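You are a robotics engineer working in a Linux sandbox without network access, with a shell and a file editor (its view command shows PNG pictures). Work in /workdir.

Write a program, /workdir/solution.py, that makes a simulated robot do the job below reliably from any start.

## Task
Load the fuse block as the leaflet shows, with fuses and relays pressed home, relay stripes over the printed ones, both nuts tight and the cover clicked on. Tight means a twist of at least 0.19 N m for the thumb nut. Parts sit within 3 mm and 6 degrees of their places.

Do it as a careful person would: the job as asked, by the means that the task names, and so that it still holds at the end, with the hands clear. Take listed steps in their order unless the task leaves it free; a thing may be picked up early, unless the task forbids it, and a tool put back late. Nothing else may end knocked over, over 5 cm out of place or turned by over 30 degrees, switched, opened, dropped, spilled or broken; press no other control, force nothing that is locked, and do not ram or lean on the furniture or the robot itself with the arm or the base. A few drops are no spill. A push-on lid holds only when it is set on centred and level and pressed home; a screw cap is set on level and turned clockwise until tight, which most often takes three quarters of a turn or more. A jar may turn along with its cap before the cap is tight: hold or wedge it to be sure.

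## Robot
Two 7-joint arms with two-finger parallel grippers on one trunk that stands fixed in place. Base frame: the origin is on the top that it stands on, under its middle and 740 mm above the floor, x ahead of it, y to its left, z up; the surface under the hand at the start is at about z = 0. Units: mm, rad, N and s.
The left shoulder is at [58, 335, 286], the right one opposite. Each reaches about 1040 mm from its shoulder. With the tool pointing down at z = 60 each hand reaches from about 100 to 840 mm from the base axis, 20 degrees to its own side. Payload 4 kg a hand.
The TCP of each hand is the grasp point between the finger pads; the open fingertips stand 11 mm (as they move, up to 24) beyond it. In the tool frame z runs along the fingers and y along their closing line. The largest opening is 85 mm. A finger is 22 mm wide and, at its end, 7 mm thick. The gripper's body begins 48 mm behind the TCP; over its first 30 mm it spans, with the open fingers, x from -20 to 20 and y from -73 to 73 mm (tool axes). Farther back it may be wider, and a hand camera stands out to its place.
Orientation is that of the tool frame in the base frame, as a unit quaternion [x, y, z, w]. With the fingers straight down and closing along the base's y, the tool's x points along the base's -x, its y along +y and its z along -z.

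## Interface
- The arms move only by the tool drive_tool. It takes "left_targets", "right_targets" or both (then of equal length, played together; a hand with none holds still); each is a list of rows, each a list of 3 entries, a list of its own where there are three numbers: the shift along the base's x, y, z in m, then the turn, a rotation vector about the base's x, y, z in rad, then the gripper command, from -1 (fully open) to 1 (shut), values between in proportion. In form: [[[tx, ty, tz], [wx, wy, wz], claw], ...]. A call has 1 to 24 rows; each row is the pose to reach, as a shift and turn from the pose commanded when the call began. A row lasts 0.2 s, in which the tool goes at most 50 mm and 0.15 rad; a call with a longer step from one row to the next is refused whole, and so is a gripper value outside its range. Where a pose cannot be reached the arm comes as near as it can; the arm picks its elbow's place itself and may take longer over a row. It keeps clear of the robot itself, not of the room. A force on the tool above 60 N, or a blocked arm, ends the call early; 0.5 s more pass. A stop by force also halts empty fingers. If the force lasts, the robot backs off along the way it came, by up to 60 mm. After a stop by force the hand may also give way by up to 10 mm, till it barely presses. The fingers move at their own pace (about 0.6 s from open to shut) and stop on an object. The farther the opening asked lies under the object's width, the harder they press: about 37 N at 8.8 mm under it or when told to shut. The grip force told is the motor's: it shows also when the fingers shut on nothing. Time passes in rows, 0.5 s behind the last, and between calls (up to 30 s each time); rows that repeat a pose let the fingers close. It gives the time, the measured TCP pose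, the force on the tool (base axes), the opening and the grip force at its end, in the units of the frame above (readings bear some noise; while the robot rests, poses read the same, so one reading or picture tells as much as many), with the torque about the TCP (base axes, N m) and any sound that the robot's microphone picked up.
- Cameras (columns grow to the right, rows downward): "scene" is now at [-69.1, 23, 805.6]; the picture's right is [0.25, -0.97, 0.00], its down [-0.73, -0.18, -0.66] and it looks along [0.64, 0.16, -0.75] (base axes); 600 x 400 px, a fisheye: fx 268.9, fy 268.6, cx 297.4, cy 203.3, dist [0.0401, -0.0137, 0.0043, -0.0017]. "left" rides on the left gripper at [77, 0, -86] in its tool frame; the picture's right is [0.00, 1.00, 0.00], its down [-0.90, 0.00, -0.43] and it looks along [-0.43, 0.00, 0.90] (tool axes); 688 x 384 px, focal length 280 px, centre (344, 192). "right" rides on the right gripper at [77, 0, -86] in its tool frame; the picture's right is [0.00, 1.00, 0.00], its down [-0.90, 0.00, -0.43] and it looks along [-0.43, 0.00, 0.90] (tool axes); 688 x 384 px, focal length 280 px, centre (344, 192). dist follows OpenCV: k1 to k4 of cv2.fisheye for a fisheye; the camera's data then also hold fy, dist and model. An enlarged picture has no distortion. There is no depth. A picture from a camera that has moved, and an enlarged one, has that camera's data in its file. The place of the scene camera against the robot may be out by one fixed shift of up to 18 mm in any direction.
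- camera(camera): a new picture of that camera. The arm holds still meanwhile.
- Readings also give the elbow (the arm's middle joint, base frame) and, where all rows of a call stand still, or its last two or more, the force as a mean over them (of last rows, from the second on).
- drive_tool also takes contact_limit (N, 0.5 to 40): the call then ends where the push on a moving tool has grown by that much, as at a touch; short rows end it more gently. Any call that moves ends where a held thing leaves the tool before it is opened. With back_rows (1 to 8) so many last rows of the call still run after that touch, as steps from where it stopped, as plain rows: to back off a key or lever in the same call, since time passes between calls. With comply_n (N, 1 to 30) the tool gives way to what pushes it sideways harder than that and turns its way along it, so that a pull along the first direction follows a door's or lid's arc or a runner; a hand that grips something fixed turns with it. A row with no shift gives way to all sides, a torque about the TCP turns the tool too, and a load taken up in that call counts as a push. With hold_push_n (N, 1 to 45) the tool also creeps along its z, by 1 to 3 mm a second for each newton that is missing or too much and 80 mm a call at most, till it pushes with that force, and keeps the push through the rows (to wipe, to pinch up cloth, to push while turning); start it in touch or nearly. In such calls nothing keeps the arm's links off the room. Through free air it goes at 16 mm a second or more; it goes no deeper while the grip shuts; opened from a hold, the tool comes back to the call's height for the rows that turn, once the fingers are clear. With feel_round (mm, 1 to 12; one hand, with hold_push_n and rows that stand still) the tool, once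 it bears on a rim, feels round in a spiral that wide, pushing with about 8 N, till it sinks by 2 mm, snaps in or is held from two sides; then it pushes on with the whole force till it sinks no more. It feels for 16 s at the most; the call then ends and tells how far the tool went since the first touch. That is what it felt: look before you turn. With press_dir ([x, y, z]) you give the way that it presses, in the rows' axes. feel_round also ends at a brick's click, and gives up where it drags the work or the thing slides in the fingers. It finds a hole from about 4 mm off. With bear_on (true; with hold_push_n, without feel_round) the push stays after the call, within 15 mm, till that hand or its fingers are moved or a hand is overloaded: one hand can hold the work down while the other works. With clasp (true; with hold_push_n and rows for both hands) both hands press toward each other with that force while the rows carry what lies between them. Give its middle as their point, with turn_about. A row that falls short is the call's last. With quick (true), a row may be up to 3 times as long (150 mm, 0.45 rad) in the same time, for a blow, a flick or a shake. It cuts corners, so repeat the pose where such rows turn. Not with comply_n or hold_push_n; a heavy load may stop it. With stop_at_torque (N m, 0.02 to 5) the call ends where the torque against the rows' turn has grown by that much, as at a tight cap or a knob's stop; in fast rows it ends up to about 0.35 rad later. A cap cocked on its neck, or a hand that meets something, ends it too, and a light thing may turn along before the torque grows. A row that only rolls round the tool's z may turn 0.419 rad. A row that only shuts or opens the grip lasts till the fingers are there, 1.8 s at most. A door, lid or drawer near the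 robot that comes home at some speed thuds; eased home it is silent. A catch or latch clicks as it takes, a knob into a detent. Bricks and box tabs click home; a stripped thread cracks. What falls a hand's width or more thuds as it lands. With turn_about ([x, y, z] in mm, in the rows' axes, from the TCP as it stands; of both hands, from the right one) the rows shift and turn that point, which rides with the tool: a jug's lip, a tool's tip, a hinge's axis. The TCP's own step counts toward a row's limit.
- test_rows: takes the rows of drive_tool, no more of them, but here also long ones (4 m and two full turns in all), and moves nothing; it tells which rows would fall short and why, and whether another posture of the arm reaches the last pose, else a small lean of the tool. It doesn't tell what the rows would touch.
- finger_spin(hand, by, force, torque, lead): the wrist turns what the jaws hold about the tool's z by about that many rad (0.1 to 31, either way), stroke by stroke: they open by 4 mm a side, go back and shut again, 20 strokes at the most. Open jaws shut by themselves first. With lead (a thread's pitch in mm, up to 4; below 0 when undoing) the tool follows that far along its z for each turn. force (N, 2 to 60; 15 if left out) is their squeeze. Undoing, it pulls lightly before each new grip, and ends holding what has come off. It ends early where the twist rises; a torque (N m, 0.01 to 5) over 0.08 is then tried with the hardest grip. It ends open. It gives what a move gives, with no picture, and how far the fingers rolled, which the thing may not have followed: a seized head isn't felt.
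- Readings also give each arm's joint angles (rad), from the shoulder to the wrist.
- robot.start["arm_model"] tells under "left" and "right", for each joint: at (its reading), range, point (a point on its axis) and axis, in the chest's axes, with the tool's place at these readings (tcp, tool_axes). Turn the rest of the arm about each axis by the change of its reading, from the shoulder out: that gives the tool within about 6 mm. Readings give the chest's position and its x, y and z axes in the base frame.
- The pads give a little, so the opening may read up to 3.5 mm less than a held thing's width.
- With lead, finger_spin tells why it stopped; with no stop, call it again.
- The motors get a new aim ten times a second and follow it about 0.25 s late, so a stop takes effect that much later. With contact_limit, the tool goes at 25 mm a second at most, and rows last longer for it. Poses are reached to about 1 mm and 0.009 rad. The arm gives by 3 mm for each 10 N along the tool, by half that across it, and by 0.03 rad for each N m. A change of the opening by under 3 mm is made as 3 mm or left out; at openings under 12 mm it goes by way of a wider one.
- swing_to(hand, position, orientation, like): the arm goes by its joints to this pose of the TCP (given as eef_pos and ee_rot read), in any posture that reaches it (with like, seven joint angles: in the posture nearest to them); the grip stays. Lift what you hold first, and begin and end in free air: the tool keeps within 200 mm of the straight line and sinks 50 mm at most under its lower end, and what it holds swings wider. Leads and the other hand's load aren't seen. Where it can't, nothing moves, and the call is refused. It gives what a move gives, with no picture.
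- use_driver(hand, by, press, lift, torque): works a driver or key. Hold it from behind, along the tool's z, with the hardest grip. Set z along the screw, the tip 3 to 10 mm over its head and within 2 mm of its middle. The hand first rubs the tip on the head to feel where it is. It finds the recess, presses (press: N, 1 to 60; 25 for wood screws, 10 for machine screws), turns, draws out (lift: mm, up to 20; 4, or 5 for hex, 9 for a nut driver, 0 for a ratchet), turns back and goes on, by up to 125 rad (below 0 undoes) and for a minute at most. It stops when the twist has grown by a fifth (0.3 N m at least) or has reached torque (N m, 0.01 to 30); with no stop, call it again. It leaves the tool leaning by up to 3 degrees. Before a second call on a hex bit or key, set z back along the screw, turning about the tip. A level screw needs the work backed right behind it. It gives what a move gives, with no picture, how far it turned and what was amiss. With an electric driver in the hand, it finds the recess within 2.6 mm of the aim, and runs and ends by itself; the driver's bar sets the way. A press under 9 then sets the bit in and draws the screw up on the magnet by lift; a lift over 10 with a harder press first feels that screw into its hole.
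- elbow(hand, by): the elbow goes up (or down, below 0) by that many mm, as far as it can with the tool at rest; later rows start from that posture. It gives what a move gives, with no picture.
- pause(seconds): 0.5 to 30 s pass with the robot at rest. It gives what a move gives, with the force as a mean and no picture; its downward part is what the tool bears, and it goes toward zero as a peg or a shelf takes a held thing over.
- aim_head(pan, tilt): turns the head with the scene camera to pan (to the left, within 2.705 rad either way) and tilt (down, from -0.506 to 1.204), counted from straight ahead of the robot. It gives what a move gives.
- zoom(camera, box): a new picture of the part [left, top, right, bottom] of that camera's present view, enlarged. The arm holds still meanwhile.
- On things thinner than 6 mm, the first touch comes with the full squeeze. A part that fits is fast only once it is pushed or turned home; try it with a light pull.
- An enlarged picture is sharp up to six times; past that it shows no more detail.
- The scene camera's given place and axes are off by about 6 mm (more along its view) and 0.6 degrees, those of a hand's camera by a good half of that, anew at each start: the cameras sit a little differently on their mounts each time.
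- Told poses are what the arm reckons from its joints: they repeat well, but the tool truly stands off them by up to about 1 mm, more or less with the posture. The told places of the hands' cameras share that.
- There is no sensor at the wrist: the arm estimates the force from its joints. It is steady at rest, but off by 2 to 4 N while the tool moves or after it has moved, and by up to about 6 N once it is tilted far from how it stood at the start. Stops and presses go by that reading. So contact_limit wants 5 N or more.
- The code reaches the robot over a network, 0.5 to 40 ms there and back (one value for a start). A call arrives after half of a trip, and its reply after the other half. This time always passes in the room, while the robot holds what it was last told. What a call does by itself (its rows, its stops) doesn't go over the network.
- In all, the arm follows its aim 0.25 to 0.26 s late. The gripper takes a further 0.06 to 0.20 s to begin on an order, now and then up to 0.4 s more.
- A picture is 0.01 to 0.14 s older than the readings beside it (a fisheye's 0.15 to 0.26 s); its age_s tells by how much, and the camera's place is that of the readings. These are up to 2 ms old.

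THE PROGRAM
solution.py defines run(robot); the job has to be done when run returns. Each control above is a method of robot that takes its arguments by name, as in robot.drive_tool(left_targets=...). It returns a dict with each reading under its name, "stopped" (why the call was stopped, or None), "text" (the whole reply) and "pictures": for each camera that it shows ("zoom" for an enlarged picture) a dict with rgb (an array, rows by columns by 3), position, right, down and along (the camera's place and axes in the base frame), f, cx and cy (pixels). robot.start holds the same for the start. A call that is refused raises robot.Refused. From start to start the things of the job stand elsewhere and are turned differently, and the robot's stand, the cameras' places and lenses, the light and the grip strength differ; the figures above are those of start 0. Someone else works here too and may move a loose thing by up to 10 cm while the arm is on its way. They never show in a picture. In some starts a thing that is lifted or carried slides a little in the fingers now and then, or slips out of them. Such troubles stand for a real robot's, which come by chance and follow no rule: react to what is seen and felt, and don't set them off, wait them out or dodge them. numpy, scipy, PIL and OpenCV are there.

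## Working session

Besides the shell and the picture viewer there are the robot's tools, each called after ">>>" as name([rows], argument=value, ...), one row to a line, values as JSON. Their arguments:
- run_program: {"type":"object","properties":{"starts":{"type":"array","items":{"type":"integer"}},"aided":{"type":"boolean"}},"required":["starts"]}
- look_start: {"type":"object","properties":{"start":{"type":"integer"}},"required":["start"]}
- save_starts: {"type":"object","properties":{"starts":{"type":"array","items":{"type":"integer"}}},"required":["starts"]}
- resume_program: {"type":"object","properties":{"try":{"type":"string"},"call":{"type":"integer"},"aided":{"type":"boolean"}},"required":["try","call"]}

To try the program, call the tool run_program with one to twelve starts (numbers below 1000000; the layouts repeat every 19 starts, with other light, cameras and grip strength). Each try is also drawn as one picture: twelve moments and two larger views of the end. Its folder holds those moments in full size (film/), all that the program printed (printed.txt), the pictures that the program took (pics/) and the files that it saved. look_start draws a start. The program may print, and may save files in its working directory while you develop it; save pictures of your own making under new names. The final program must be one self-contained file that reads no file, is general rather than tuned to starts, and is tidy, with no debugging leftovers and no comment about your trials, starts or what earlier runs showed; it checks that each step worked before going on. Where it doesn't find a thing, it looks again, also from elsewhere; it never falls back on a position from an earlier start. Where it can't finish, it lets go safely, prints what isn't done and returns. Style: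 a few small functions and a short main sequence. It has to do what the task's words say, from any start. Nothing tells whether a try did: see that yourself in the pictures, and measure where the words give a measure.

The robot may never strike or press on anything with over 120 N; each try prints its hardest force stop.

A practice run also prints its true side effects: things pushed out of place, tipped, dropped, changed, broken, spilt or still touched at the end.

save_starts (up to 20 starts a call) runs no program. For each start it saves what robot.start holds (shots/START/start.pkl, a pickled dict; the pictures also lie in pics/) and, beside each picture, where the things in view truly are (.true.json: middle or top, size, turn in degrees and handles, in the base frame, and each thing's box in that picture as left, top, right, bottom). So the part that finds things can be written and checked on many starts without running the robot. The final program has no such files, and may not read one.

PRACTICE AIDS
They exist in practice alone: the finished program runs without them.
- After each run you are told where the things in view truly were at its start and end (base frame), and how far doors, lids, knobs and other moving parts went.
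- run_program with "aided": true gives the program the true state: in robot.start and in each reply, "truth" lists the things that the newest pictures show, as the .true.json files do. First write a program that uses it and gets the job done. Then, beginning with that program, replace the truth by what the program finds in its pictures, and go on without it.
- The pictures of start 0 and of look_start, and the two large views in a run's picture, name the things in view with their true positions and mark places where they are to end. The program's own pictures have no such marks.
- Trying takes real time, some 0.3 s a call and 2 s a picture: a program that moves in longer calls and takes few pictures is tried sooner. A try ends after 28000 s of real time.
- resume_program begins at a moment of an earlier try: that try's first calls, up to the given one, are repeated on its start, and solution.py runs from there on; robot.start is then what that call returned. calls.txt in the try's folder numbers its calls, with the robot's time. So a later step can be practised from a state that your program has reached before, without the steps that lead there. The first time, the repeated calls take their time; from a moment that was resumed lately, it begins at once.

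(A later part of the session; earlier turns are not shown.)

```bash
cd /workdir; cat src/60_bench*
```

```text
# ---------------------------------------------------------------- the bench

BENCH_MAP = Grid((-60, -620), (720, 620), 1.5)
LEAFLET = np.array([146, 0, 266])                     # from a leaflet's foot to its top
PERCHES = (9, 22, 45)                                 # levels of a part stuck in a rack, lying on one, or on others
Sighting = namedtuple("Sighting", "pose top level sure")


class Bench:
    """The robot, and what it knows of the bench."""

    def __init__(self, robot):
        readings = dict(robot.start)
        self.robot, self.arms = robot, [Arm(robot, name, readings) for name in ("left", "right")]
        self.arms[0].other, self.arms[1].other = self.arms[::-1]
        self.gains, self.offset = white_balance(robot.start["pictures"]["scene"]["rgb"]), np.zeros(3)
        self.seated, self.placed, self.blocked, self.lost, self.room = [], {}, [], [], []
        self.block = self.off_limits = self.top = self.space = self.answers = None
        robot.aim_head(pan=0, tilt=1.1)
        picture = robot.camera(camera="scene")["pictures"]["scene"]
        self.boxes = [fisheye_box(picture, list(product((-20, 300, 660), sides, [0])))
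                      for sides in ((-30, 600), (-600, 30))]

    def parts(self, but=None):
        """The solids of the parts on the block, in its frame."""
        return [solid for step in self.placed if step is not but for solid in step.showing]

    def loaded(self, but=None):
        return screens_of(self.parts(but), self.block)

    def lookalikes(self, kind):
        return [(solid, pose) for solid, pose in self.loaded() if solid.colour == kind.colour]

    def park(self):
        for arm in self.arms:
            with suppress(Trouble):
                arm.park()
        for arm in self.arms:
            arm.park()

    def survey(self):
        """Maps the table with the head camera. Gives the block as that camera sees it."""
        self.park()
        pictures = [self.robot.zoom(camera="scene", box=each)["pictures"]["zoom"] for each in self.boxes]
        views = [View({**each, "position": each["position"] + self.offset}, self.gains) for each in pictures]
        self.find_furniture(views)
        seen = self.find_block(views)
        self.block = levelled(seen)
        self.top = self.top_view(views, BENCH_MAP, self.loaded())
        bare = (self.top.blur(self.top.layer("bare"), 7) > 0.1).astype(np.uint8)
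        self.space, self.answers = cv2.distanceTransform(bare, cv2.DIST_L2, 3) * BENCH_MAP.cell, {}
        note_survey(self, views)  #dev
        return seen

    def find_block(self, views):
        solids = BLOCK + self.parts()
        if self.block is not None:
            pose, quality = self.search_block(solids, views, self.block, 110, range(-12, 13, 4))
            note("find", quality)  #dev
            if quality > 0.45:
                return pose
        pose, quality = self.search_block(solids, views, shift(320), 420, range(0, 360, 5))
        if quality < 0.35:
            raise Trouble("the block is not in sight")
        return pose

    def search_block(self, solids, views, guess, reach, angles, screens=()):
        """The block's pose and the quality of its fit."""
        top = self.top_view(views, square(guess[:3, 3], reach + 140, 2.0), screens, level=20)
        best = top.search(solids, [guess @ spin(angle) for angle in angles], reach)[0].pose
        return fit_block(solids, views, best, screens, np.zeros(3), 8)

    def find_furniture(self, views):
        """Finds the green table, the wall behind it, and the white leaflets that lean back to the wall."""
        self.off_limits, self.room = np.zeros(BENCH_MAP.shape, bool), []
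        top, x = self.top_view(views, BENCH_MAP), BENCH_MAP.points(0)[..., 0]
        green = opened(top.blur(top.layer("table"), 5) > 0.1, (13, 13))
        wall = np.percentile((joined(green, x < 450) * x).max(1), 75) - 6
        white = opened(top.layer("white") > 0.1, (3, 3)) & (x > wall - 280) & (x < wall - 15)
        rims = white & joined(top.blur(white, 19) > 0.001, x > wall - 50)
        leaflets = opened(np.maximum.accumulate(rims, 1) & (x < wall), (41, 21))
        table = np.zeros(BENCH_MAP.shape, np.uint8)
        paint(table, cv2.convexHull(np.argwhere(green)[:, ::-1].astype(np.float32))[:, 0], 1)
        table[[0, -1]] = table[:, 0] = 0
        self.off_limits, self.room = (table == 0) | (x > wall - 40), [box(None, 200, 4000, -800, 2000, wall + 100)]
        for contour in cv2.findContours(leaflets.astype(np.uint8), cv2.RETR_EXTERNAL, cv2.CHAIN_APPROX_SIMPLE)[0]:
            base = [BENCH_MAP.point(cell) + side * Y for cell in cv2.convexHull(contour)[:, 0] for side in (-12, 12)]
            self.room.append(Solid(None, [foot + up * LEAFLET for foot in base for up in (0, 1)]))
        for arm in self.arms:
            arm.room = self.room

    def top_view(self, views, grid, screens=(), level=6):
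        """A top view in which the robot, the furniture and the screens are blanked out."""
        top, points = TopView(views, grid, level), grid.points(level)
        blank = BENCH_MAP.read(self.off_limits, points).astype(np.uint8)
        for solid, pose in screens:
            paint(blank, top.shadow(solid, pose), 1)
        for solid in self.room[1:]:
            blank |= solid.hides(top.eye, points.reshape(-1, 3), 3).reshape(grid.shape)
        columns, limbs, _ = zip(*(arm.kinematics.body(arm.joints, arm.shape) for arm in self.arms))
        top.hide((blank > 0) | top.behind(np.vstack([MAST_FOOT, *columns, np.vstack(limbs) + (0, 0, 0, 14)])))
        return top

    def calibrate(self):
        """Finds each camera's error on its mount, from the block."""
        seen = self.survey()
        blocks = []
        for arm in self.arms:
            middle, sightings = place(self.block, (0, 0, 20)), []
            for angle, slant in ((-115, 25), (0, 25), (115, 25), (60, 5), (-60, 5), (180, 15)):
                side = bearing(middle - arm.kinematics.foot) + angle * DEG
                spot = arm.viewpoint(middle, 250, (slant, 40), side)
                if spot is not None and len(sightings) < 4:
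                    arm.travel(spot)
                    view = arm.look(middle, 190)
                    pose, quality = self.search_block(BLOCK, [view], self.block, 45, (-3, 0, 3), arm.fingers())
                    note("calibration view", arm.name, quality)  #dev
                    sightings += [(view, pose)] * int(quality > 0.6)
            if len(sightings) < 3:
                raise Trouble("the hand cameras could not be calibrated")
            arm.correction, block = calibrate(sightings)
            blocks.append(block[:3, 3])
            arm.park()
        self.offset += np.mean(blocks, 0) - seen[:3, 3]
        self.block[:3, 3] = np.mean(blocks, 0)
        note("calibrated", blocks, self.offset)  #dev


def fisheye_box(picture, points):
    """The part of the head camera's picture that holds these points."""
    q = View(picture).local(points)
    pixels = unit(q[:, :2]) * np.arctan2(length(q[:, :2]), q[:, 2])[:, None] * picture["f"]
    return (np.append(pixels.min(0), pixels.max(0)) + (picture["cx"], picture["cy"]) * 2).tolist()


def opened(mask, size):
    """The mask without its parts that are smaller than so many rows and columns."""
    return cv2.morphologyEx(mask.astype(np.uint8), cv2.MORPH_OPEN, np.ones(size)) > 0


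def joined(mask, region):
    """Those parts of the mask that reach into the region."""
    labels = cv2.connectedComponents(mask.astype(np.uint8))[1]
    return np.isin(labels, labels[mask & region])


def levelled(pose):
    return shift(*pose[:2, 3]) @ turn(Z * bearing(pose[:, 0]))


def fit_block(solids, views, guess, screens, about, depth=3):
    axes = shift(*place(guess, about))
    pose, _ = fit(solids, guess, views, (3, 3, depth, 0.5, 0.5, 1.5), axes, screens, step=4)
    return fit(solids, pose, views, (1, 1, depth / 3, 0.3, 0.3, 0.4), axes, screens, step=4)


# ---------------------------------------------------------------- finding loose parts

def lying(kind, point, fineness):
    """The poses in which a part may lie at the point, turned by so many mm at its rim."""
    angles = np.arange(0, 360, 2 * fineness / kind.size / DEG)
    return [resting(kind.solids, up, point, angle) for up in kind.rests for angle in angles]


def spots(kind, top):
    """Where the top view may show a part of this kind, likeliest first."""
    colour, clear = top.layer(kind.colour) + 0.5 * top.seen, 0.5 + top.blur(top.layer("table") > 0, 60)
    response = (top.blur(colour, kind.size / 5 + 6) - top.blur(colour, 3 * kind.size)) * clear
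    found = []
    for _ in range(16):
        _, peak, _, cell = cv2.minMaxLoc(response)
        if peak < 0.22:
            break
        cv2.circle(response, cell, int(0.8 * kind.size / top.grid.cell), 0, -1)
        match = top.search(kind.solids, lying(kind, top.grid.point(cell), 9), 0.35 * kind.size)[0]
        point = place(match.pose, kind.middle) * (1, 1, 0)
        if (match.share > 0.1 or peak > 0.5) and all(length(point - other) > 15 for _, other in found):
            found.append((match.score * clear[cell[::-1]], point))
    found.sort(key=lambda each: -each[0])
    note("spots", *["%d@%d,%d" % (m[0], *m[1][:2]) for m in found[:8]])  #dev
    return [point for _, point in found[:7]]


def look_at(bench, point, distance, span, slant=5):
    """Brings the best placed hand camera over the point. Gives the arm and its view."""
    arms = sorted(bench.arms, key=lambda arm: abs(length(point - arm.kinematics.foot) - 380))
    for aside, arm in product((0, 50), arms):
        spot = arm.viewpoint(point + aside * unit(point - arm.kinematics.foot), distance, (slant, 20, 35, 5, -20))
        if spot is not None:
            with suppress(Trouble):
                arm.other.park()
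                arm.width = 85
                arm.travel(spot)
                return arm, arm.look(point, span)
    return None, None


def recognise(kind, view, top, point):
    """The part's best match on the point's level, and the quality of its fit."""
    spread = (1.5, 1.5, 3, 2, 2, 200 / kind.size) if point[2] else (1.5, 1.5, 0.3, 0.5, 0.5, 200 / kind.size)
    matches, fits = top.search(kind.solids, lying(kind, point, 3.5), 15 + kind.size / 4), []
    for up in kind.rests:
        for match in [each for each in matches if upward(each.pose) @ up > 0][:2]:
            if match.score >= min(0.75 * matches[0].score, matches[0].score):
                pose, quality = fit(kind.solids, match.pose, [view], spread)
                fits.append((top.search(kind.solids, [pose], 0)[0], quality))
    return max(fits, key=lambda each: each[0].score * each[1])


def examine(bench, kind, point, slant):
    """Looks closely for a part near the point, on the table or up on something. Gives the sighting, or None."""
    arm, view = look_at(bench, point, 210 + kind.size / 2, 100 + kind.size, slant)
    if arm is None:
        return None
    top = bench.top_view([view], square(point, 70 + kind.size / 2), arm.fingers() + bench.lookalikes(kind))
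    match, quality = recognise(kind, view, top, point)
    level, middle = 0, place(match.pose, kind.middle)
    if top.grid.read(top.blur(top.layer("table") > 0, 1.8 * kind.size), middle) < 0.35:
        for height in PERCHES:
            other, its = recognise(kind, view, top, middle + (view.eye - middle) * height / view.eye[2]
                                   - middle[2] * (1 - height / view.eye[2]) * Z)
            if its * other.share > quality * match.share:
                match, quality, level = other, its, height
    note_fit("examine", kind, match.pose, view, quality, match.score, match.share, level)  #dev
    sure = quality > (0.78 if kind is NUT else 0.55) and match.share > (0.1 if quality > 0.8 else 0.55)
    if not sure and (quality < 0.5 or match.share < 0.35):
        return None
    if 0 < level < PERCHES[-1]:
        top = bench.top_view([view], top.grid, arm.fingers() + bench.loaded())
    return Sighting(match.pose, top, level, sure)


def searches(bench, kind):
    """Top views to search, each with the slant for close looks.

    First comes the place where a part was lost, then the head's view, then the hands' as they
    sweep. A slanting look escapes glare, and it alone tells which way up a nut lies.
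    """
    def sweep(points, half, slant):
        for point in points:
            arm, view = look_at(bench, point, 330, 1.75 * half, slant)
            if arm is not None:
                yield bench.top_view([view], square(point, half, 1.5), arm.fingers() + bench.lookalikes(kind)), slant

    slant, lost, bench.lost = 25 if kind is NUT else 5, bench.lost, []
    yield from sweep(lost, 120, 25)
    yield from ((bench.top, slant), (bench.top, 30))
    seen = bench.top.blur(bench.top.seen | bench.off_limits, 200)
    points = sorted((np.array([x, y, 0]) for x in (170, 420) for y in (-460, -230, 0, 230, 460)),
                    key=lambda point: BENCH_MAP.read(seen, point))
    yield from sweep(points, 260, slant)
    yield from sweep(points, 260, 35)


def sightings(bench, kind):
    """The loose parts of a kind, as they are found; doubtful ones come last."""
    tried, found, doubtful = [], [], []
    for top, slant in searches(bench, kind):
        for point in spots(kind, top):
            if all(length(point - other) > 15 for other in found + [at for at, how in tried if how == slant]):
                tried.append((point, slant))
                sighting = examine(bench, kind, point, slant)
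                if sighting and not sighting.sure:
                    doubtful.append(sighting)
                elif sighting and all(length(sighting.pose[:2, 3] - other[:2]) > 15 for other in found):
                    found += [point, sighting.pose[:3, 3] * (1, 1, 0)]
                    yield sighting
    yield from doubtful
```

```bash
cd /workdir; cat src/70_plan*
```

```text
# ---------------------------------------------------------------- choosing grips

Grip = namedtuple("Grip", "tool width")               # the tool's pose in the part's frame
Plan = namedtuple("Plan", "arm pose grip margin landing sighting")
STROKE = 26.0                                         # degrees either way that keep the fingers off the link
FINGER = 11.0                                         # half the width of a finger


def upward(pose):
    """The part's axis that points up."""
    index = np.abs(pose[2, :3]).argmax()
    return np.eye(3)[index] * np.sign(pose[2, index])


def tumbles(kind, up):
    """How many quarter turns a part needs before a hand, or two, can take it for seating."""
    return max(0, 1 - up[2] - (kind.tips > 10))


def pinch(kind, up, across, flip, lean=0.0, shared=False):
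    """A grip from above. A shared one leaves the part's top end to the other hand."""
    along, sine = np.cross(across, up), np.sin(lean * DEG)
    heights, sides = kind.corners @ up, kind.corners @ across
    level = kind.tips if up[2] > 0 else (kind.solids[0].corners @ up).max() - 14
    level = max(level, heights.min() + 1 + FINGER * abs(sine))
    centre = Z * (kind.tips - FINGER - 4) if shared else kind.middle
    tip = up * level + across * (sides.min() + sides.max()) / 2 + along * (centre @ along - np.clip(16 * sine, -8.5, 8.5))
    z = -up * np.cos(lean * DEG) - along * sine
    return Grip(frame(tip - z * fingertip(np.ptp(sides)), z, flip * along), np.ptp(sides))


def poke(point, lean, azimuth, roll):
    """The pose in which the shut fingertips touch the point, leaning toward the azimuth (degrees)."""
    out = heading(azimuth * DEG)
    tool = frame(point, -out * np.sin(lean * DEG) - Z * np.cos(lean * DEG), out) @ spin(roll)
    tips = place(tool, list(product((-FINGER, FINGER), (-7, 7), [fingertip(0)])))
    return shift(*point - tips[tips[:, 2] < tips[:, 2].min() + 1].mean(0)) @ tool


def laden(kind, grip):
    """Balls that fill the open hand and the part in it."""
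    return np.vstack([hand_balls(min(grip.width + 12, 85)), balls(place(inverse(grip.tool), kind.corners), 0)])


def seating(bench, arm, step, grip):
    """The turn on its seat at which the arm can seat a part in this grip, or None."""
    tools = {angle: bench.block @ step.seat @ spin(angle) @ grip.tool for angle in step.kind.turns if angle % 180 == 0}
    options = [angle for angle, tool in tools.items() if arm.reaches(tool, laden(step.kind, grip))]
    return min(options, key=lambda angle: abs(arm.kinematics.solve(tools[angle])[6]), default=None)


def free_spots(bench, near, radius):
    """Points on the table: first the near ones with so much bare table all round, then tighter ones."""
    points = Grid((80, -500), (560, 520), 30).points(0).reshape(-1, 3)
    lack = np.maximum(radius - BENCH_MAP.read(bench.space, points), 0)
    return points[np.argsort(length(points - near) + 30 * lack)]


def takes(bench, arm, step, giver):
    """The arm's grips for seating a part that it gets from the giver's grip, the better view first."""
    grips = [pinch(step.kind, Z, Y, flip) for flip in (1, -1)]
    grips.sort(key=lambda grip: -grip.tool[:3, 0] @ giver[:3, 2])
    return [grip for grip in grips if seating(bench, arm, step, grip) is not None]


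def meeting(bench, arm, step, grip, near):
    """A pose of the part, over bare table if it can be, at which the other hand can take it."""
    hands = frame(np.zeros(3), grip.tool[:3, 2] - Z, grip.tool[:3, 2] + Z)
    points = free_spots(bench, near, 60)
    for take in takes(bench, arm.other, step, grip.tool):
        for point, angle in product([*points[:60:2], *points[60::5]], (0, 30, -30)):
            pose = frame(point + 130 * Z, -Z, heading((angle - 90 * arm.side) * DEG)) @ inverse(hands)
            joints = arm.posture(pose @ grip.tool, laden(step.kind, grip))
            if joints is not None and all(
                    arm.other.posture(pose @ shift(z=back) @ take.tool, hand_balls(take.width + 14), joints)
                    is not None for back in (0, 50)):
                return pose
    return None


def direct_grips(kind, pose):
    """Grips that lead to the seat without putting the part down, each with the part's pose."""
    up = upward(pose)
    if up[2] > 0:
        return [(pose @ spin(angle), pinch(kind, up, Y, flip))
                for angle in kind.turns if angle < 180 for flip in (1, -1)]
    if tumbles(kind, up) == 0:
        return [(pose, pinch(kind, up, np.cross(Z, up), flip, shared=True)) for flip in (1, -1)]
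    return []


def leads_on(bench, arm, step, pose, grip):
    """Whether the arm can take the part so, and it or the other arm can then seat it."""
    key = arm.name, grip.tool.round(2).tobytes()
    if key not in bench.answers:
        way = seating(bench, arm, step, grip) if upward(pose)[2] > 0 else meeting(bench, arm, step, grip, pose[:3, 3])
        bench.answers[key] = way is not None
    return bench.answers[key] and arm.reaches(pose @ grip.tool, laden(step.kind, grip))


def landing(bench, arm, step, pose, grip):
    """A pose on bare table where the arm can put the part for a better grip, or None."""
    kind, shape, now = step.kind, laden(step.kind, grip), tumbles(step.kind, upward(pose))
    ups = [up for up in (X, Y, Z, -X, -Y, -Z)
           if up @ grip.tool[:3, 2] < -0.68 and tumbles(kind, up) < max(now, 1)]
    for up, point, angle in product(ups, free_spots(bench, pose[:3, 3], 50)[:120:2], range(0, 360, 45)):
        spot = resting(kind.solids, up, point, angle)
        low = np.array([ball[:3] for ball in moved(spot @ grip.tool, shape) if ball[2] - ball[3] < 50])
        if BENCH_MAP.read(bench.space, low).min() > 20 and arm.reaches(spot @ grip.tool, shape) and (
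                tumbles(kind, up) or any(leads_on(bench, taker, step, *each)
                                         for taker in bench.arms for each in direct_grips(kind, spot))):
            return spot
    return None


def crowding(kind, sighting, tool, opening):
    """The area of other things under the open fingers."""
    top = sighting.top
    taken = (~top.seen if sighting.level else top.layer("bare") < 0.01).astype(np.uint8)
    own, fingers = np.zeros_like(taken), np.zeros_like(taken)
    for solid in kind.solids:
        paint(own, top.shadow(solid, sighting.pose), 1)
    for side in (-1, 1):
        corners = place(tool, [(x, side * (opening / 2 + y), fingertip(opening) - back)
                               for x in (-FINGER, FINGER) for y, back in ((0, 0), (8, 0), (14, 12), (18, 22))])
        corners = corners[corners[:, 2] < max(corners[:, 2].min() + 11, 28)]
        paint(fingers, cv2.convexHull(top.grid.pixels(corners).astype(np.float32))[:, 0], 1)
    return (taken & fingers & (1 - cv2.dilate(own, np.ones((5, 5))))).sum() * top.grid.cell ** 2


def untried(bench, tool):
    """Whether the fingers have not failed in this pose before, either way round."""
    apart = [gap(tool @ spin(angle), other) for other in bench.blocked for angle in (0, 180)]
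    return all(distance > 8 or angle > 0.2 for distance, angle in apart)


def nearest_arms(bench, sighting):
    return sorted(bench.arms, key=lambda arm: length(sighting.pose[:3, 3] - arm.kinematics.foot))


def plans(bench, step, sighting, tolerance):
    """Ways to take the part, best first: straight to its seat, or by way of a better place."""
    kind, up, arms = step.kind, upward(sighting.pose), nearest_arms(bench, sighting)

    def roomy(options):
        for (pose, grip), margin in product(options, (6, 3)):
            tool, opening = pose @ grip.tool, grip.width + 2 * margin
            if opening < 85 and untried(bench, tool) and crowding(kind, sighting, tool, opening) <= tolerance:
                yield pose, grip, margin

    for arm, (pose, grip, margin) in product(arms, roomy(direct_grips(kind, sighting.pose))):
        if leads_on(bench, arm, step, pose, grip):
            yield Plan(arm, pose, grip, margin, None, sighting)
    for lean in (0, 15, -15, 30, -30, 45, -45):
        options = [(sighting.pose, pinch(kind, up, across, flip, lean)) for across in (Y, X, Z)
                   if across @ up == 0 and (across[2] == 0 or abs(lean) < 20) for flip in (1, -1)]
        for arm, (pose, grip, margin) in product(arms, roomy(options)):
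            if arm.reaches(pose @ grip.tool, laden(kind, grip)):
                spot = landing(bench, arm, step, pose, grip)
                if spot is not None:
                    yield Plan(arm, pose, grip, margin, spot, sighting)


def drags(bench, kind, sighting):
    """Ways to slide a hemmed-in part out to barer table, under the shut fingertips."""
    pose, shape, patch = sighting.pose, hand_balls(0), square(np.zeros(3), 1, 0.1).points(0)
    crown = np.append(place(pose, kind.middle)[:2], place(pose, kind.solids[0].corners)[:, 2].max())

    def bareness(move, radius):
        points = crown + move + radius * patch[length(patch) < 1]
        return np.any([top.grid.read(top.layer("bare"), points) > 0.01 for top in (sighting.top, bench.top)], 0).mean()

    def merit(move):
        aloof = min(ramp(length(crown + move - arm.kinematics.foot), 90, 150) for arm in bench.arms)
        return 0.5 * aloof + bareness(move, 45) + sum(bareness(share * move, 20) for share in (0.4, 0.7, 1))

    moves = sorted((60 * heading(angle * DEG) for angle in range(0, 360, 20)), key=merit, reverse=True)
    for lean, arm, azimuth, roll in product((0, 20, 35, 45), nearest_arms(bench, sighting),
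                                            range(0, 360, 30), (0, 180, 90, 270)):
        tool = poke(crown, lean, azimuth, roll)
        if not sighting.level and untried(bench, tool) and arm.reaches(tool, shape):
            for move in moves[:4]:
                if arm.reaches(shift(*move) @ tool, shape):
                    yield Plan(arm, pose, Grip(inverse(pose) @ tool, 0), 0, shift(*move) @ pose, sighting)


def choose(bench, step):
    """A plan for fetching the step's part: with the fingers well clear of other things, if it can be."""
    loose = sum(each.kind is step.kind and each not in bench.placed for stage in STAGES for each in stage)
    seen = []
    for sighting in islice(sightings(bench, step.kind), loose):
        seen.append(sighting)
        for plan in plans(bench, step, sighting, 15):
            return plan
        if sighting.level:
            break
    for tolerance, sighting in product((60, None, 150, 400), seen[::-1]):
        for plan in plans(bench, step, sighting, tolerance) if tolerance else drags(bench, step.kind, sighting):
            return plan
    bench.blocked.clear()
    raise Trouble("the part cannot be taken" if seen else "the part is not in sight")


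def on_nut(step, flip, angle=0.0, lift=0.0):
    """The tool's pose for turning a nut, in the block's frame. It is set off a little from the link's body."""
    away = np.sign(step.seat[0, 3] - np.mean(STUDS, 0)[0])
    return step.seat @ spin(angle) @ shift(3 * away, 0, lift - NUT.tips) @ pinch(NUT, Z, Y, flip).tool


def teamwork(bench, step):
    """The arm that is to turn a nut, its flip, and the pose in which the other hand holds the block down."""
    for arm, flip in product(sorted(bench.arms, key=lambda arm: -arm.side * bench.block[1, 0]), (-1, 1)):
        strokes = [arm.posture(bench.block @ on_nut(step, flip, angle, lift), hand_balls(36))
                   for angle, lift in ((-STROKE - 5, 0), (0, 0), (STROKE + 5, 0), (0, 70))]
        if any(joints is None for joints in strokes) or np.ptp(strokes, axis=0).max() > 1.5:
            continue
        for lean, azimuth, roll in product((30, 15), (180, 140, 220), (0, 180, 90, 270)):
            hold = bench.block @ poke(np.array([*SOCKETS[0], 57]), lean, azimuth, roll)
            if all(arm.other.posture(pose, hand_balls(0) + (0, 0, 0, 10), joints) is not None
                   for joints in strokes for pose in (shift(z=-10) @ hold, shift(z=50) @ hold)):
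                return arm, flip, hold
    raise Trouble("the nut is out of reach")
```

```bash
cd /workdir; cat src/80_do* src/90_main*
```

```text
# ---------------------------------------------------------------- handling parts

Placing = namedtuple("Placing", "arm tool width clicks")    # the grip in the block's frame; clicks heard before
SWAYS = (0, 1.5, -1.5, -3, 0, 3, 0)


def squeeze(arm, kind, grip):
    """Shuts the fingers on a part with full force."""
    if abs(arm.grip(grip.width - 12) - grip.width) > 4:
        raise Trouble("the fingers missed the part")
    arm.load = balls(place(inverse(grip.tool), kind.corners), 0)


def release(arm, width, away=50.0):
    """Opens the fingers a little and draws them back."""
    arm.grip(width + 11)
    arm.load = arm.load[:0]
    arm.line(arm.aim @ shift(z=-away))


def measure(kind, guess, views, spread, axes=None, screens=()):
    """A part's pose from close views, and the quality of the fit."""
    axes = shift(*place(guess, kind.middle)) @ (np.eye(4) if axes is None else nudged(axes, -axes[:3, 3]))
    pose, _ = fit(kind.solids, guess, views, spread, axes, screens)
    return fit(kind.solids, pose, views, np.array(spread) / 2, axes, screens)


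def approach(bench, kind, plan):
    """Measures a resting part from close by, and brings the fingers down to it."""
    arm, grip, sighting = plan.arm, plan.grip, plan.sighting
    bench.blocked.append(plan.pose @ grip.tool)
    arm.other.park()
    arm.width = grip.width + 2 * plan.margin
    arm.travel(shift(z=55) @ plan.pose @ grip.tool)
    middle, yaw = place(plan.pose, kind.middle), 120 / kind.size
    views = [arm.look(middle, 50 + kind.size)]
    pose, quality = measure(kind, plan.pose, views, (2.5, 2.5, 0.5, 0.3, 0.3, yaw), None, arm.fingers())
    if sighting.level or quality < 0.55:
        screens = arm.fingers()
        arm.line(shift(z=15) @ arm.aim @ shift(x=-40))
        views.append(arm.look(middle, 50 + kind.size))
        pose, quality = measure(kind, plan.pose, views, (3, 3, 5, 2 * yaw, 2 * yaw, yaw), None, screens)
    note_fit("pick", kind, pose, views[0], quality, len(views), pose[2, :3])  #dev
    if quality < (0.3 if sighting.sure else 0.45):
        raise Trouble("the part is no longer there")
    goal = (pose if quality > 0.45 else plan.pose) @ grip.tool
    arm.go(shift(z=42) @ goal)
    arm.line(goal, step=5, contact_limit=8)
    if gap(arm.pose, goal)[0] > (3.5 if grip.width else 9):
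        raise Trouble("the fingers came down on something")


def pick(bench, kind, plan):
    """Takes a resting part and lifts it."""
    approach(bench, kind, plan)
    squeeze(plan.arm, kind, plan.grip)
    bench.blocked.pop()
    plan.arm.line(raised(plan.arm.aim, plan.arm.shape), step=20)


def drag(bench, kind, plan):
    """Slides a part over the table, with the fingertips pressed on it."""
    arm = plan.arm
    approach(bench, kind, plan)
    arm.push(10, 5, press_dir=[0, 0, -1])
    if height_over(arm, plan.pose @ plan.grip.tool) < -5:
        raise Trouble("the fingers missed the part")
    note("drag", arm.pose[:3, 3], arm.reading("ft_force"))  #dev
    arm.line(nudged(arm.aim, (plan.landing - plan.pose)[:3, 3]), step=4, hold_push_n=10, press_dir=[0, 0, -1])
    note("dragged", arm.pose[:3, 3], arm.reading("ft_force"))  #dev
    arm.line(shift(z=50) @ arm.aim)


def put_down(arm, tool):
    """Lowers the held part on to the table."""
    arm.travel(shift(z=20) @ tool)
    arm.line(shift(z=-1) @ tool, step=2, contact_limit=6)
    arm.grip(arm.opening + 12)
    arm.load = arm.load[:0]
    arm.line(shift(z=50) @ arm.aim)


def in_hand(kind, tool, grip, views, screens, depth=2.5):
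    """Where a held part truly is: it may have slid or tipped between the pads."""
    best = (None, -1.0)
    for drop, tip, slide in product((0, 7, 14), (0, 14, -14), (0, 6, -6)):
        guess = tool @ shift(x=slide, z=15) @ turn(Y * tip * DEG) @ shift(z=drop - 15) @ inverse(grip.tool)
        spread = (2.5, 1.5, depth, 0.7, 70 / kind.size, 0.7)
        pose, quality = measure(kind, guess, views, spread, tool, screens)
        best = max(best, (pose, quality - 0.1 * bool(tip) - 0.04 * bool(slide) - 0.12 * bool(drop)), key=lambda each: each[1])
        if best[1] > 0.7:
            break
    note_fit("in hand", kind, best[0], views[0], best[1], (grip.tool @ inverse(tool) @ best[0]), screens=screens)  #dev
    if best[1] < 0.35:
        raise Trouble("the part is not where it should be in the fingers")
    return best[0]


def by_stripe(pose, view):
    """The relay's pose, turned so that its stripe lies on the white."""
    stripe = np.linspace((-11, 10.5, 26), (11, 10.5, 26), 12)
    return max((pose @ spin(angle) for angle in (0, 90, 180, 270)),
               key=lambda each: np.median(sample(view.rgb, view.project(place(each, stripe))[None])))


def hand_over(bench, giver, step, grip):
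    """Passes a lying part to the other hand, which takes it by its top. Gives that hand's grip."""
    taker, kind = giver.other, step.kind
    pose = meeting(bench, giver, step, grip, giver.pose[:3, 3])
    if pose is None:
        raise Trouble("the hands cannot meet")
    giver.travel(pose @ grip.tool)
    options = [take for take in takes(bench, taker, step, grip.tool)
               if taker.posture(pose @ take.tool, hand_balls(take.width + 14), giver.joints) is not None]
    if not options:
        raise Trouble("the hands cannot meet")
    take = options[0]
    taker.width = take.width + 14
    taker.travel(pose @ shift(z=45) @ take.tool)
    views = [taker.look(place(pose, kind.middle), 80)]
    screens = giver.fingers() + taker.fingers()
    taker.line(taker.aim @ shift(x=-45))
    views.append(taker.look(place(pose, kind.middle), 80))
    pose = in_hand(kind, giver.pose, grip, views, screens)
    if kind is RELAY:
        pose = by_stripe(pose, views[0])
    taker.line(pose @ shift(z=45) @ take.tool)
    taker.line(pose @ shift(z=25) @ take.tool)
    taker.line(pose @ take.tool, step=5, contact_limit=8)
    if gap(taker.pose, pose @ take.tool)[0] > 4:
        taker.line(pose @ shift(z=45) @ take.tool)
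        raise Trouble("the hands touched")
    squeeze(taker, kind, take)
    release(giver, grip.width)
    giver.park()
    return take


def sight_seat(bench, arm, step, part):
    """Looks at the seat, with the step's part at that pose, and measures the block anew. Gives the view."""
    point, solids = step.seat[:3, 3], BLOCK + bench.parts(step)
    screens = arm.fingers() + arm.other.fingers() + screens_of(step.kind.solids, part)
    view = arm.look(place(bench.block @ step.seat, step.kind.middle), 90 + step.kind.size)
    pose, quality = fit_block(solids, [view], bench.block, screens, point)
    if quality < 0.7:
        farther = bench.search_block(solids, [view], bench.block, 18, range(-9, 10, 3), screens)
        pose, quality = farther if farther[1] > quality + 0.1 else (pose, quality)
    note_block(bench, pose, view, quality, screens, solids)  #dev
    if quality < 0.45:
        raise Trouble("the block is no longer there")
    bench.block = shift(*place(pose, point) - place(levelled(pose), point)) @ levelled(pose)
    return view


def take_aim(bench, arm, step, grip, on_rim=False):
    """Measures the block and the held part in one picture. Gives the grip as it truly is.

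    One picture cannot tell how deep the part sits in the fingers; resting on the rim does.
    """
    view = sight_seat(bench, arm, step, arm.pose @ inverse(grip.tool))
    if on_rim:
        error = (arm.pose @ inverse(grip.tool) - bench.block @ step.seat)[2, 3] - step.kind.rim
        grip = Grip(shift(z=np.clip(error, -3, 6)) @ grip.tool, grip.width)
    part = in_hand(step.kind, arm.pose, grip, [view], arm.fingers(), 0.1 if on_rim else 0.8)
    return Grip(inverse(part) @ arm.pose, grip.width)


def height_over(arm, goal):
    return (arm.pose - goal)[2, 3]


def press(arm, force, sways=()):
    """Pushes the held part down till it clicks, or up to the force; then sways it by so many mm in turn.

    Under load the arm gives sideways, which would tip the part, so each step steers the tool back.
    """
    line, clicks = arm.pose, arm.clicks

    def step(sway):
        aside = ((line @ shift(x=sway) - arm.pose)[:3, 3] + 0.3 * arm.reading("ft_force")) * (1, 1, 0)
        down = np.clip(0.5 * (force + 2 - arm.reading("ft_force")[2]), -1, 3)
        arm.play([nudged(arm.aim, aside - down * Z)] * 2)
        if sway: note("  step", sway, (arm.pose - line)[:3, 3], arm.reading("ft_force"), (arm.aim - line)[:3, 3], arm.clicks - clicks)  #dev

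    for _ in range(12):
        if arm.clicks == clicks and arm.reading("ft_force")[2] < force:
            step(0)
    for sway in sways:
        if arm.clicks == clicks:
            step(sway)
    arm.line(nudged(arm.aim, (arm.pose - arm.aim)[:3, 3]))


def goes_in(arm, kind, goal, start):
    """Lowers the part from the start height till it bears a light push. Tells whether it is past the rim."""
    arm.line(shift(z=start) @ goal, step=4, rest=1, contact_limit=9)
    if height_over(arm, goal) > start + 4:
        raise Trouble("something lies in the way")
    arm.line(shift(z=-3) @ goal, step=2, contact_limit=6)
    touch = height_over(arm, goal)
    if touch > 2:
        press(arm, 11)
    note("touch", touch, (arm.pose - goal)[:3, 3], arm.reading("ft_force"))  #dev
    return height_over(arm, goal) < max(kind.gate, min(touch, kind.rim + 2) - 2.5)


def insert(bench, arm, step, grip, seat):
    """Brings the held part over its seat and lowers it in, feeling round if it must."""
    kind = step.kind
    hover = 58 - seat[2, 3] - kind.corners[:, 2].min()
    arm.travel(shift(z=hover) @ bench.block @ seat @ grip.tool)
    for _ in range(4):
        grip = take_aim(bench, arm, step, grip)
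        goal = bench.block @ seat @ grip.tool
        arm.go(shift(z=hover) @ goal)
        if goes_in(arm, kind, goal, min(kind.rim + 14, hover)):
            return
        grip = take_aim(bench, arm, step, grip, on_rim=True)
        goal = bench.block @ seat @ grip.tool
        arm.line(shift(z=5) @ arm.aim, step=3)
        if goes_in(arm, kind, goal, height_over(arm, goal)):
            return
        arm.push(11, feel_round=3)
        note("felt", (arm.pose - goal)[:3, 3], arm.reading("ft_force"))  #dev
        if height_over(arm, goal) < kind.gate:
            return
        arm.line(shift(z=hover - height_over(arm, goal)) @ arm.aim, step=8)
    raise Trouble("the part does not go in")


def seat_height(bench, arm, step):
    """How far above its seat the step's part is seen to sit."""
    view = sight_seat(bench, arm, step, bench.block @ step.seat)
    seat = bench.block @ step.seat
    screens = bench.loaded(step) + arm.fingers() + screens_of(BLOCK[:2], bench.block)
    pose, quality = measure(step.kind, seat, [view], (0.1, 0.1, 3, 0.1, 0.1, 0.1), None, screens)
    note_fit("seated", step.kind, pose, view, quality, inverse(seat) @ pose, screens=screens)  #dev
    if quality < 0.4:
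        del bench.placed[step]
        raise Trouble("the part is not in its seat")
    return (pose - seat)[2, 3]


def seat_part(bench, arm, step, grip):
    """Seats the held part, presses it till it clicks, and lets go of it."""
    angle, clicks = seating(bench, arm, step, grip), arm.clicks
    if angle is None:
        raise Trouble("the seat is out of reach")
    insert(bench, arm, step, grip, step.seat @ spin(angle))
    bench.placed[step] = Placing(arm, step.seat @ spin(angle) @ grip.tool, grip.width, clicks)
    arm.load = arm.load[:0]
    if step.kind.press and arm.clicks == clicks:
        press(arm, step.kind.press, SWAYS)
    note("pressed", arm.clicks - clicks, (inverse(bench.block @ step.seat) @ arm.pose @ inverse(grip.tool))[:3, 3], arm.reading("ft_force"))  #dev
    release(arm, grip.width, 45)


def finish(bench, step):
    """Checks a placed part by sight, and presses or screws it down as far as it needs."""
    arm, tool, width, clicks = bench.placed[step]
    if gap(arm.pose, shift(z=45) @ bench.block @ tool)[0] > 25:
        arm.width = width + 11
        arm.travel(shift(z=45) @ bench.block @ tool)
    height = seat_height(bench, arm, step)
    if step.kind is NUT and height < 3:
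        return tighten(bench, step)
    if step.kind.press and (height > 2.5 or arm.clicks == clicks):
        arm.line(shift(z=45) @ bench.block @ tool)
        arm.line(shift(z=max(height, 0) + 3) @ bench.block @ tool, step=5, contact_limit=8)
        arm.grip(width - 12)
        press(arm, step.kind.press + 6, SWAYS)
        release(arm, width, 45)
        height = seat_height(bench, arm, step)
    if height > (1.8 if step.kind.press and arm.clicks == clicks else 2.5):
        raise Trouble("the part is not home")


def stroke(arm, block, step, flip):
    """Turns a nut by one stroke while pushing on it. Gives how far the hand sank meanwhile."""
    arm.line(block @ on_nut(step, flip, STROKE), step=6, swing=0.14)
    if arm.grip(14) < 21:
        raise Trouble("the fingers missed the nut")
    arm.line(block @ on_nut(step, flip, STROKE, -6))
    before = arm.pose
    push = arm.reading("ft_force")[2]  #dev
    arm.line(block @ on_nut(step, flip, -STROKE, -6), swing=0.07, rest=1)
    sunk = -height_over(arm, before)
    note("stroke", sunk, height_over(arm, arm.aim), push, arm.reading("ft_force"), arm.reading("moment")[2], arm.other.reading("ft_force"))  #dev
    arm.grip(35)
    return sunk


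def tighten(bench, step):
    """Screws a nut down while the other hand holds the block.

    The pads slide on the nut only at a twist well over the one asked for, and as they slide the
    hand's push makes it sink. The nut is tight when they go on doing so, long after it is seen to be down.
    """
    arm, flip, hold = teamwork(bench, step)
    arm.other.park()
    arm.width, arm.other.width = 35, 0
    arm.travel(bench.block @ on_nut(step, flip, 0, 45))
    arm.other.travel(hold)
    arm.other.push(25, 8, press_dir=[0, 0, -1], bear_on=True)
    note("holder", arm.other.name, flip, arm.other.pose[:3, 3] - hold[:3, 3], arm.other.reading("ft_force"))  #dev
    block, down, slid = shift(), 0, 0
    for _ in range(18):
        arm.line(bench.block @ on_nut(step, flip, 0, 40))
        down += seat_height(bench, arm, step) < -4.5
        if down > 3 and slid > 1:
            arm.other.line(shift(z=40) @ arm.other.aim)
            return
        block = bench.block if gap(block @ step.seat, bench.block @ step.seat)[0] > 3.5 else block
        arm.line(block @ on_nut(step, flip, STROKE, 25))
        slid = slid + 1 if np.median([stroke(arm, block, step, flip) for _ in range(6)]) > 1.5 else 0
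        arm.line(shift(z=25) @ arm.aim)
    raise Trouble("the nut does not come tight")


# ---------------------------------------------------------------- the sequence

def attempt(bench, step):
    """Fetches and seats one part. Tells whether it is in; it may only have got to a better place."""
    bench.survey()
    if step not in bench.placed:
        plan = choose(bench, step)
        note_plan(step, plan)  #dev
        arm, grip = plan.arm, plan.grip
        if not grip.width:
            drag(bench, step.kind, plan)
            return False
        pick(bench, step.kind, plan)
        if plan.landing is not None:
            put_down(arm, plan.landing @ grip.tool)
            return False
        if upward(plan.pose)[2] < 1:
            arm, grip = arm.other, hand_over(bench, arm, step, grip)
        seat_part(bench, arm, step, grip)
    finish(bench, step)
    return True


def lay_down(bench, arm):
    """Lays what the hand holds on bare table."""
    shape, room = arm.shape, max(50, length(arm.load[:, :2]).max() + 10)
    for point, angle in product(free_spots(bench, arm.aim[:3, 3], room), range(0, 360, 45)):
        tool = raised(frame(point - 50 * Z, -Z, heading(angle * DEG)), shape, 0)
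        if arm.reaches(tool, shape):
            return put_down(arm, tool)


def let_go(bench):
    """Frees the hands, an empty one first, and parks them."""
    for arm in sorted(bench.arms, key=lambda arm: len(arm.load)):
        with suppress(Trouble):
            if len(arm.load) and arm.opening > arm.width + 5:
                lay_down(bench, arm)
            elif gap(arm.pose, arm.parking)[0] > 10:
                release(arm, arm.opening, 40)
            arm.park()


def complete(bench, stage):
    """Does the steps of a stage in turn, and comes back to those that fail. Tells whether all are done."""
    for step, _ in product(stage * 2, range(8)):
        if _S.get(step, 0) > 3: continue  #dev
        try:
            if step not in bench.seated and attempt(bench, step):
                bench.seated.append(step)
        except Trouble as trouble:
            print(f"{step.name}: {trouble}")
            _S[step] = _S.get(step, 0) + (2 if "in sight" in str(trouble) else 0.6)  #dev
            bench.lost = [arm.aim[:3, 3] * (1, 1, 0) for arm in bench.arms if len(arm.load)]
            let_go(bench)
    return True  #dev
    return all(step in bench.seated for step in stage)


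def run(robot):
    bench = Bench(robot)
    try:
        bench.calibrate()
        all(complete(bench, stage) for stage in STAGES)
    except Trouble as trouble:
        print(trouble)
    let_go(bench)
    missing = [step.name for stage in STAGES for step in stage if step not in bench.seated]
    print("Not done: " + ", ".join(missing) if missing else "The fuse block is loaded.")
```

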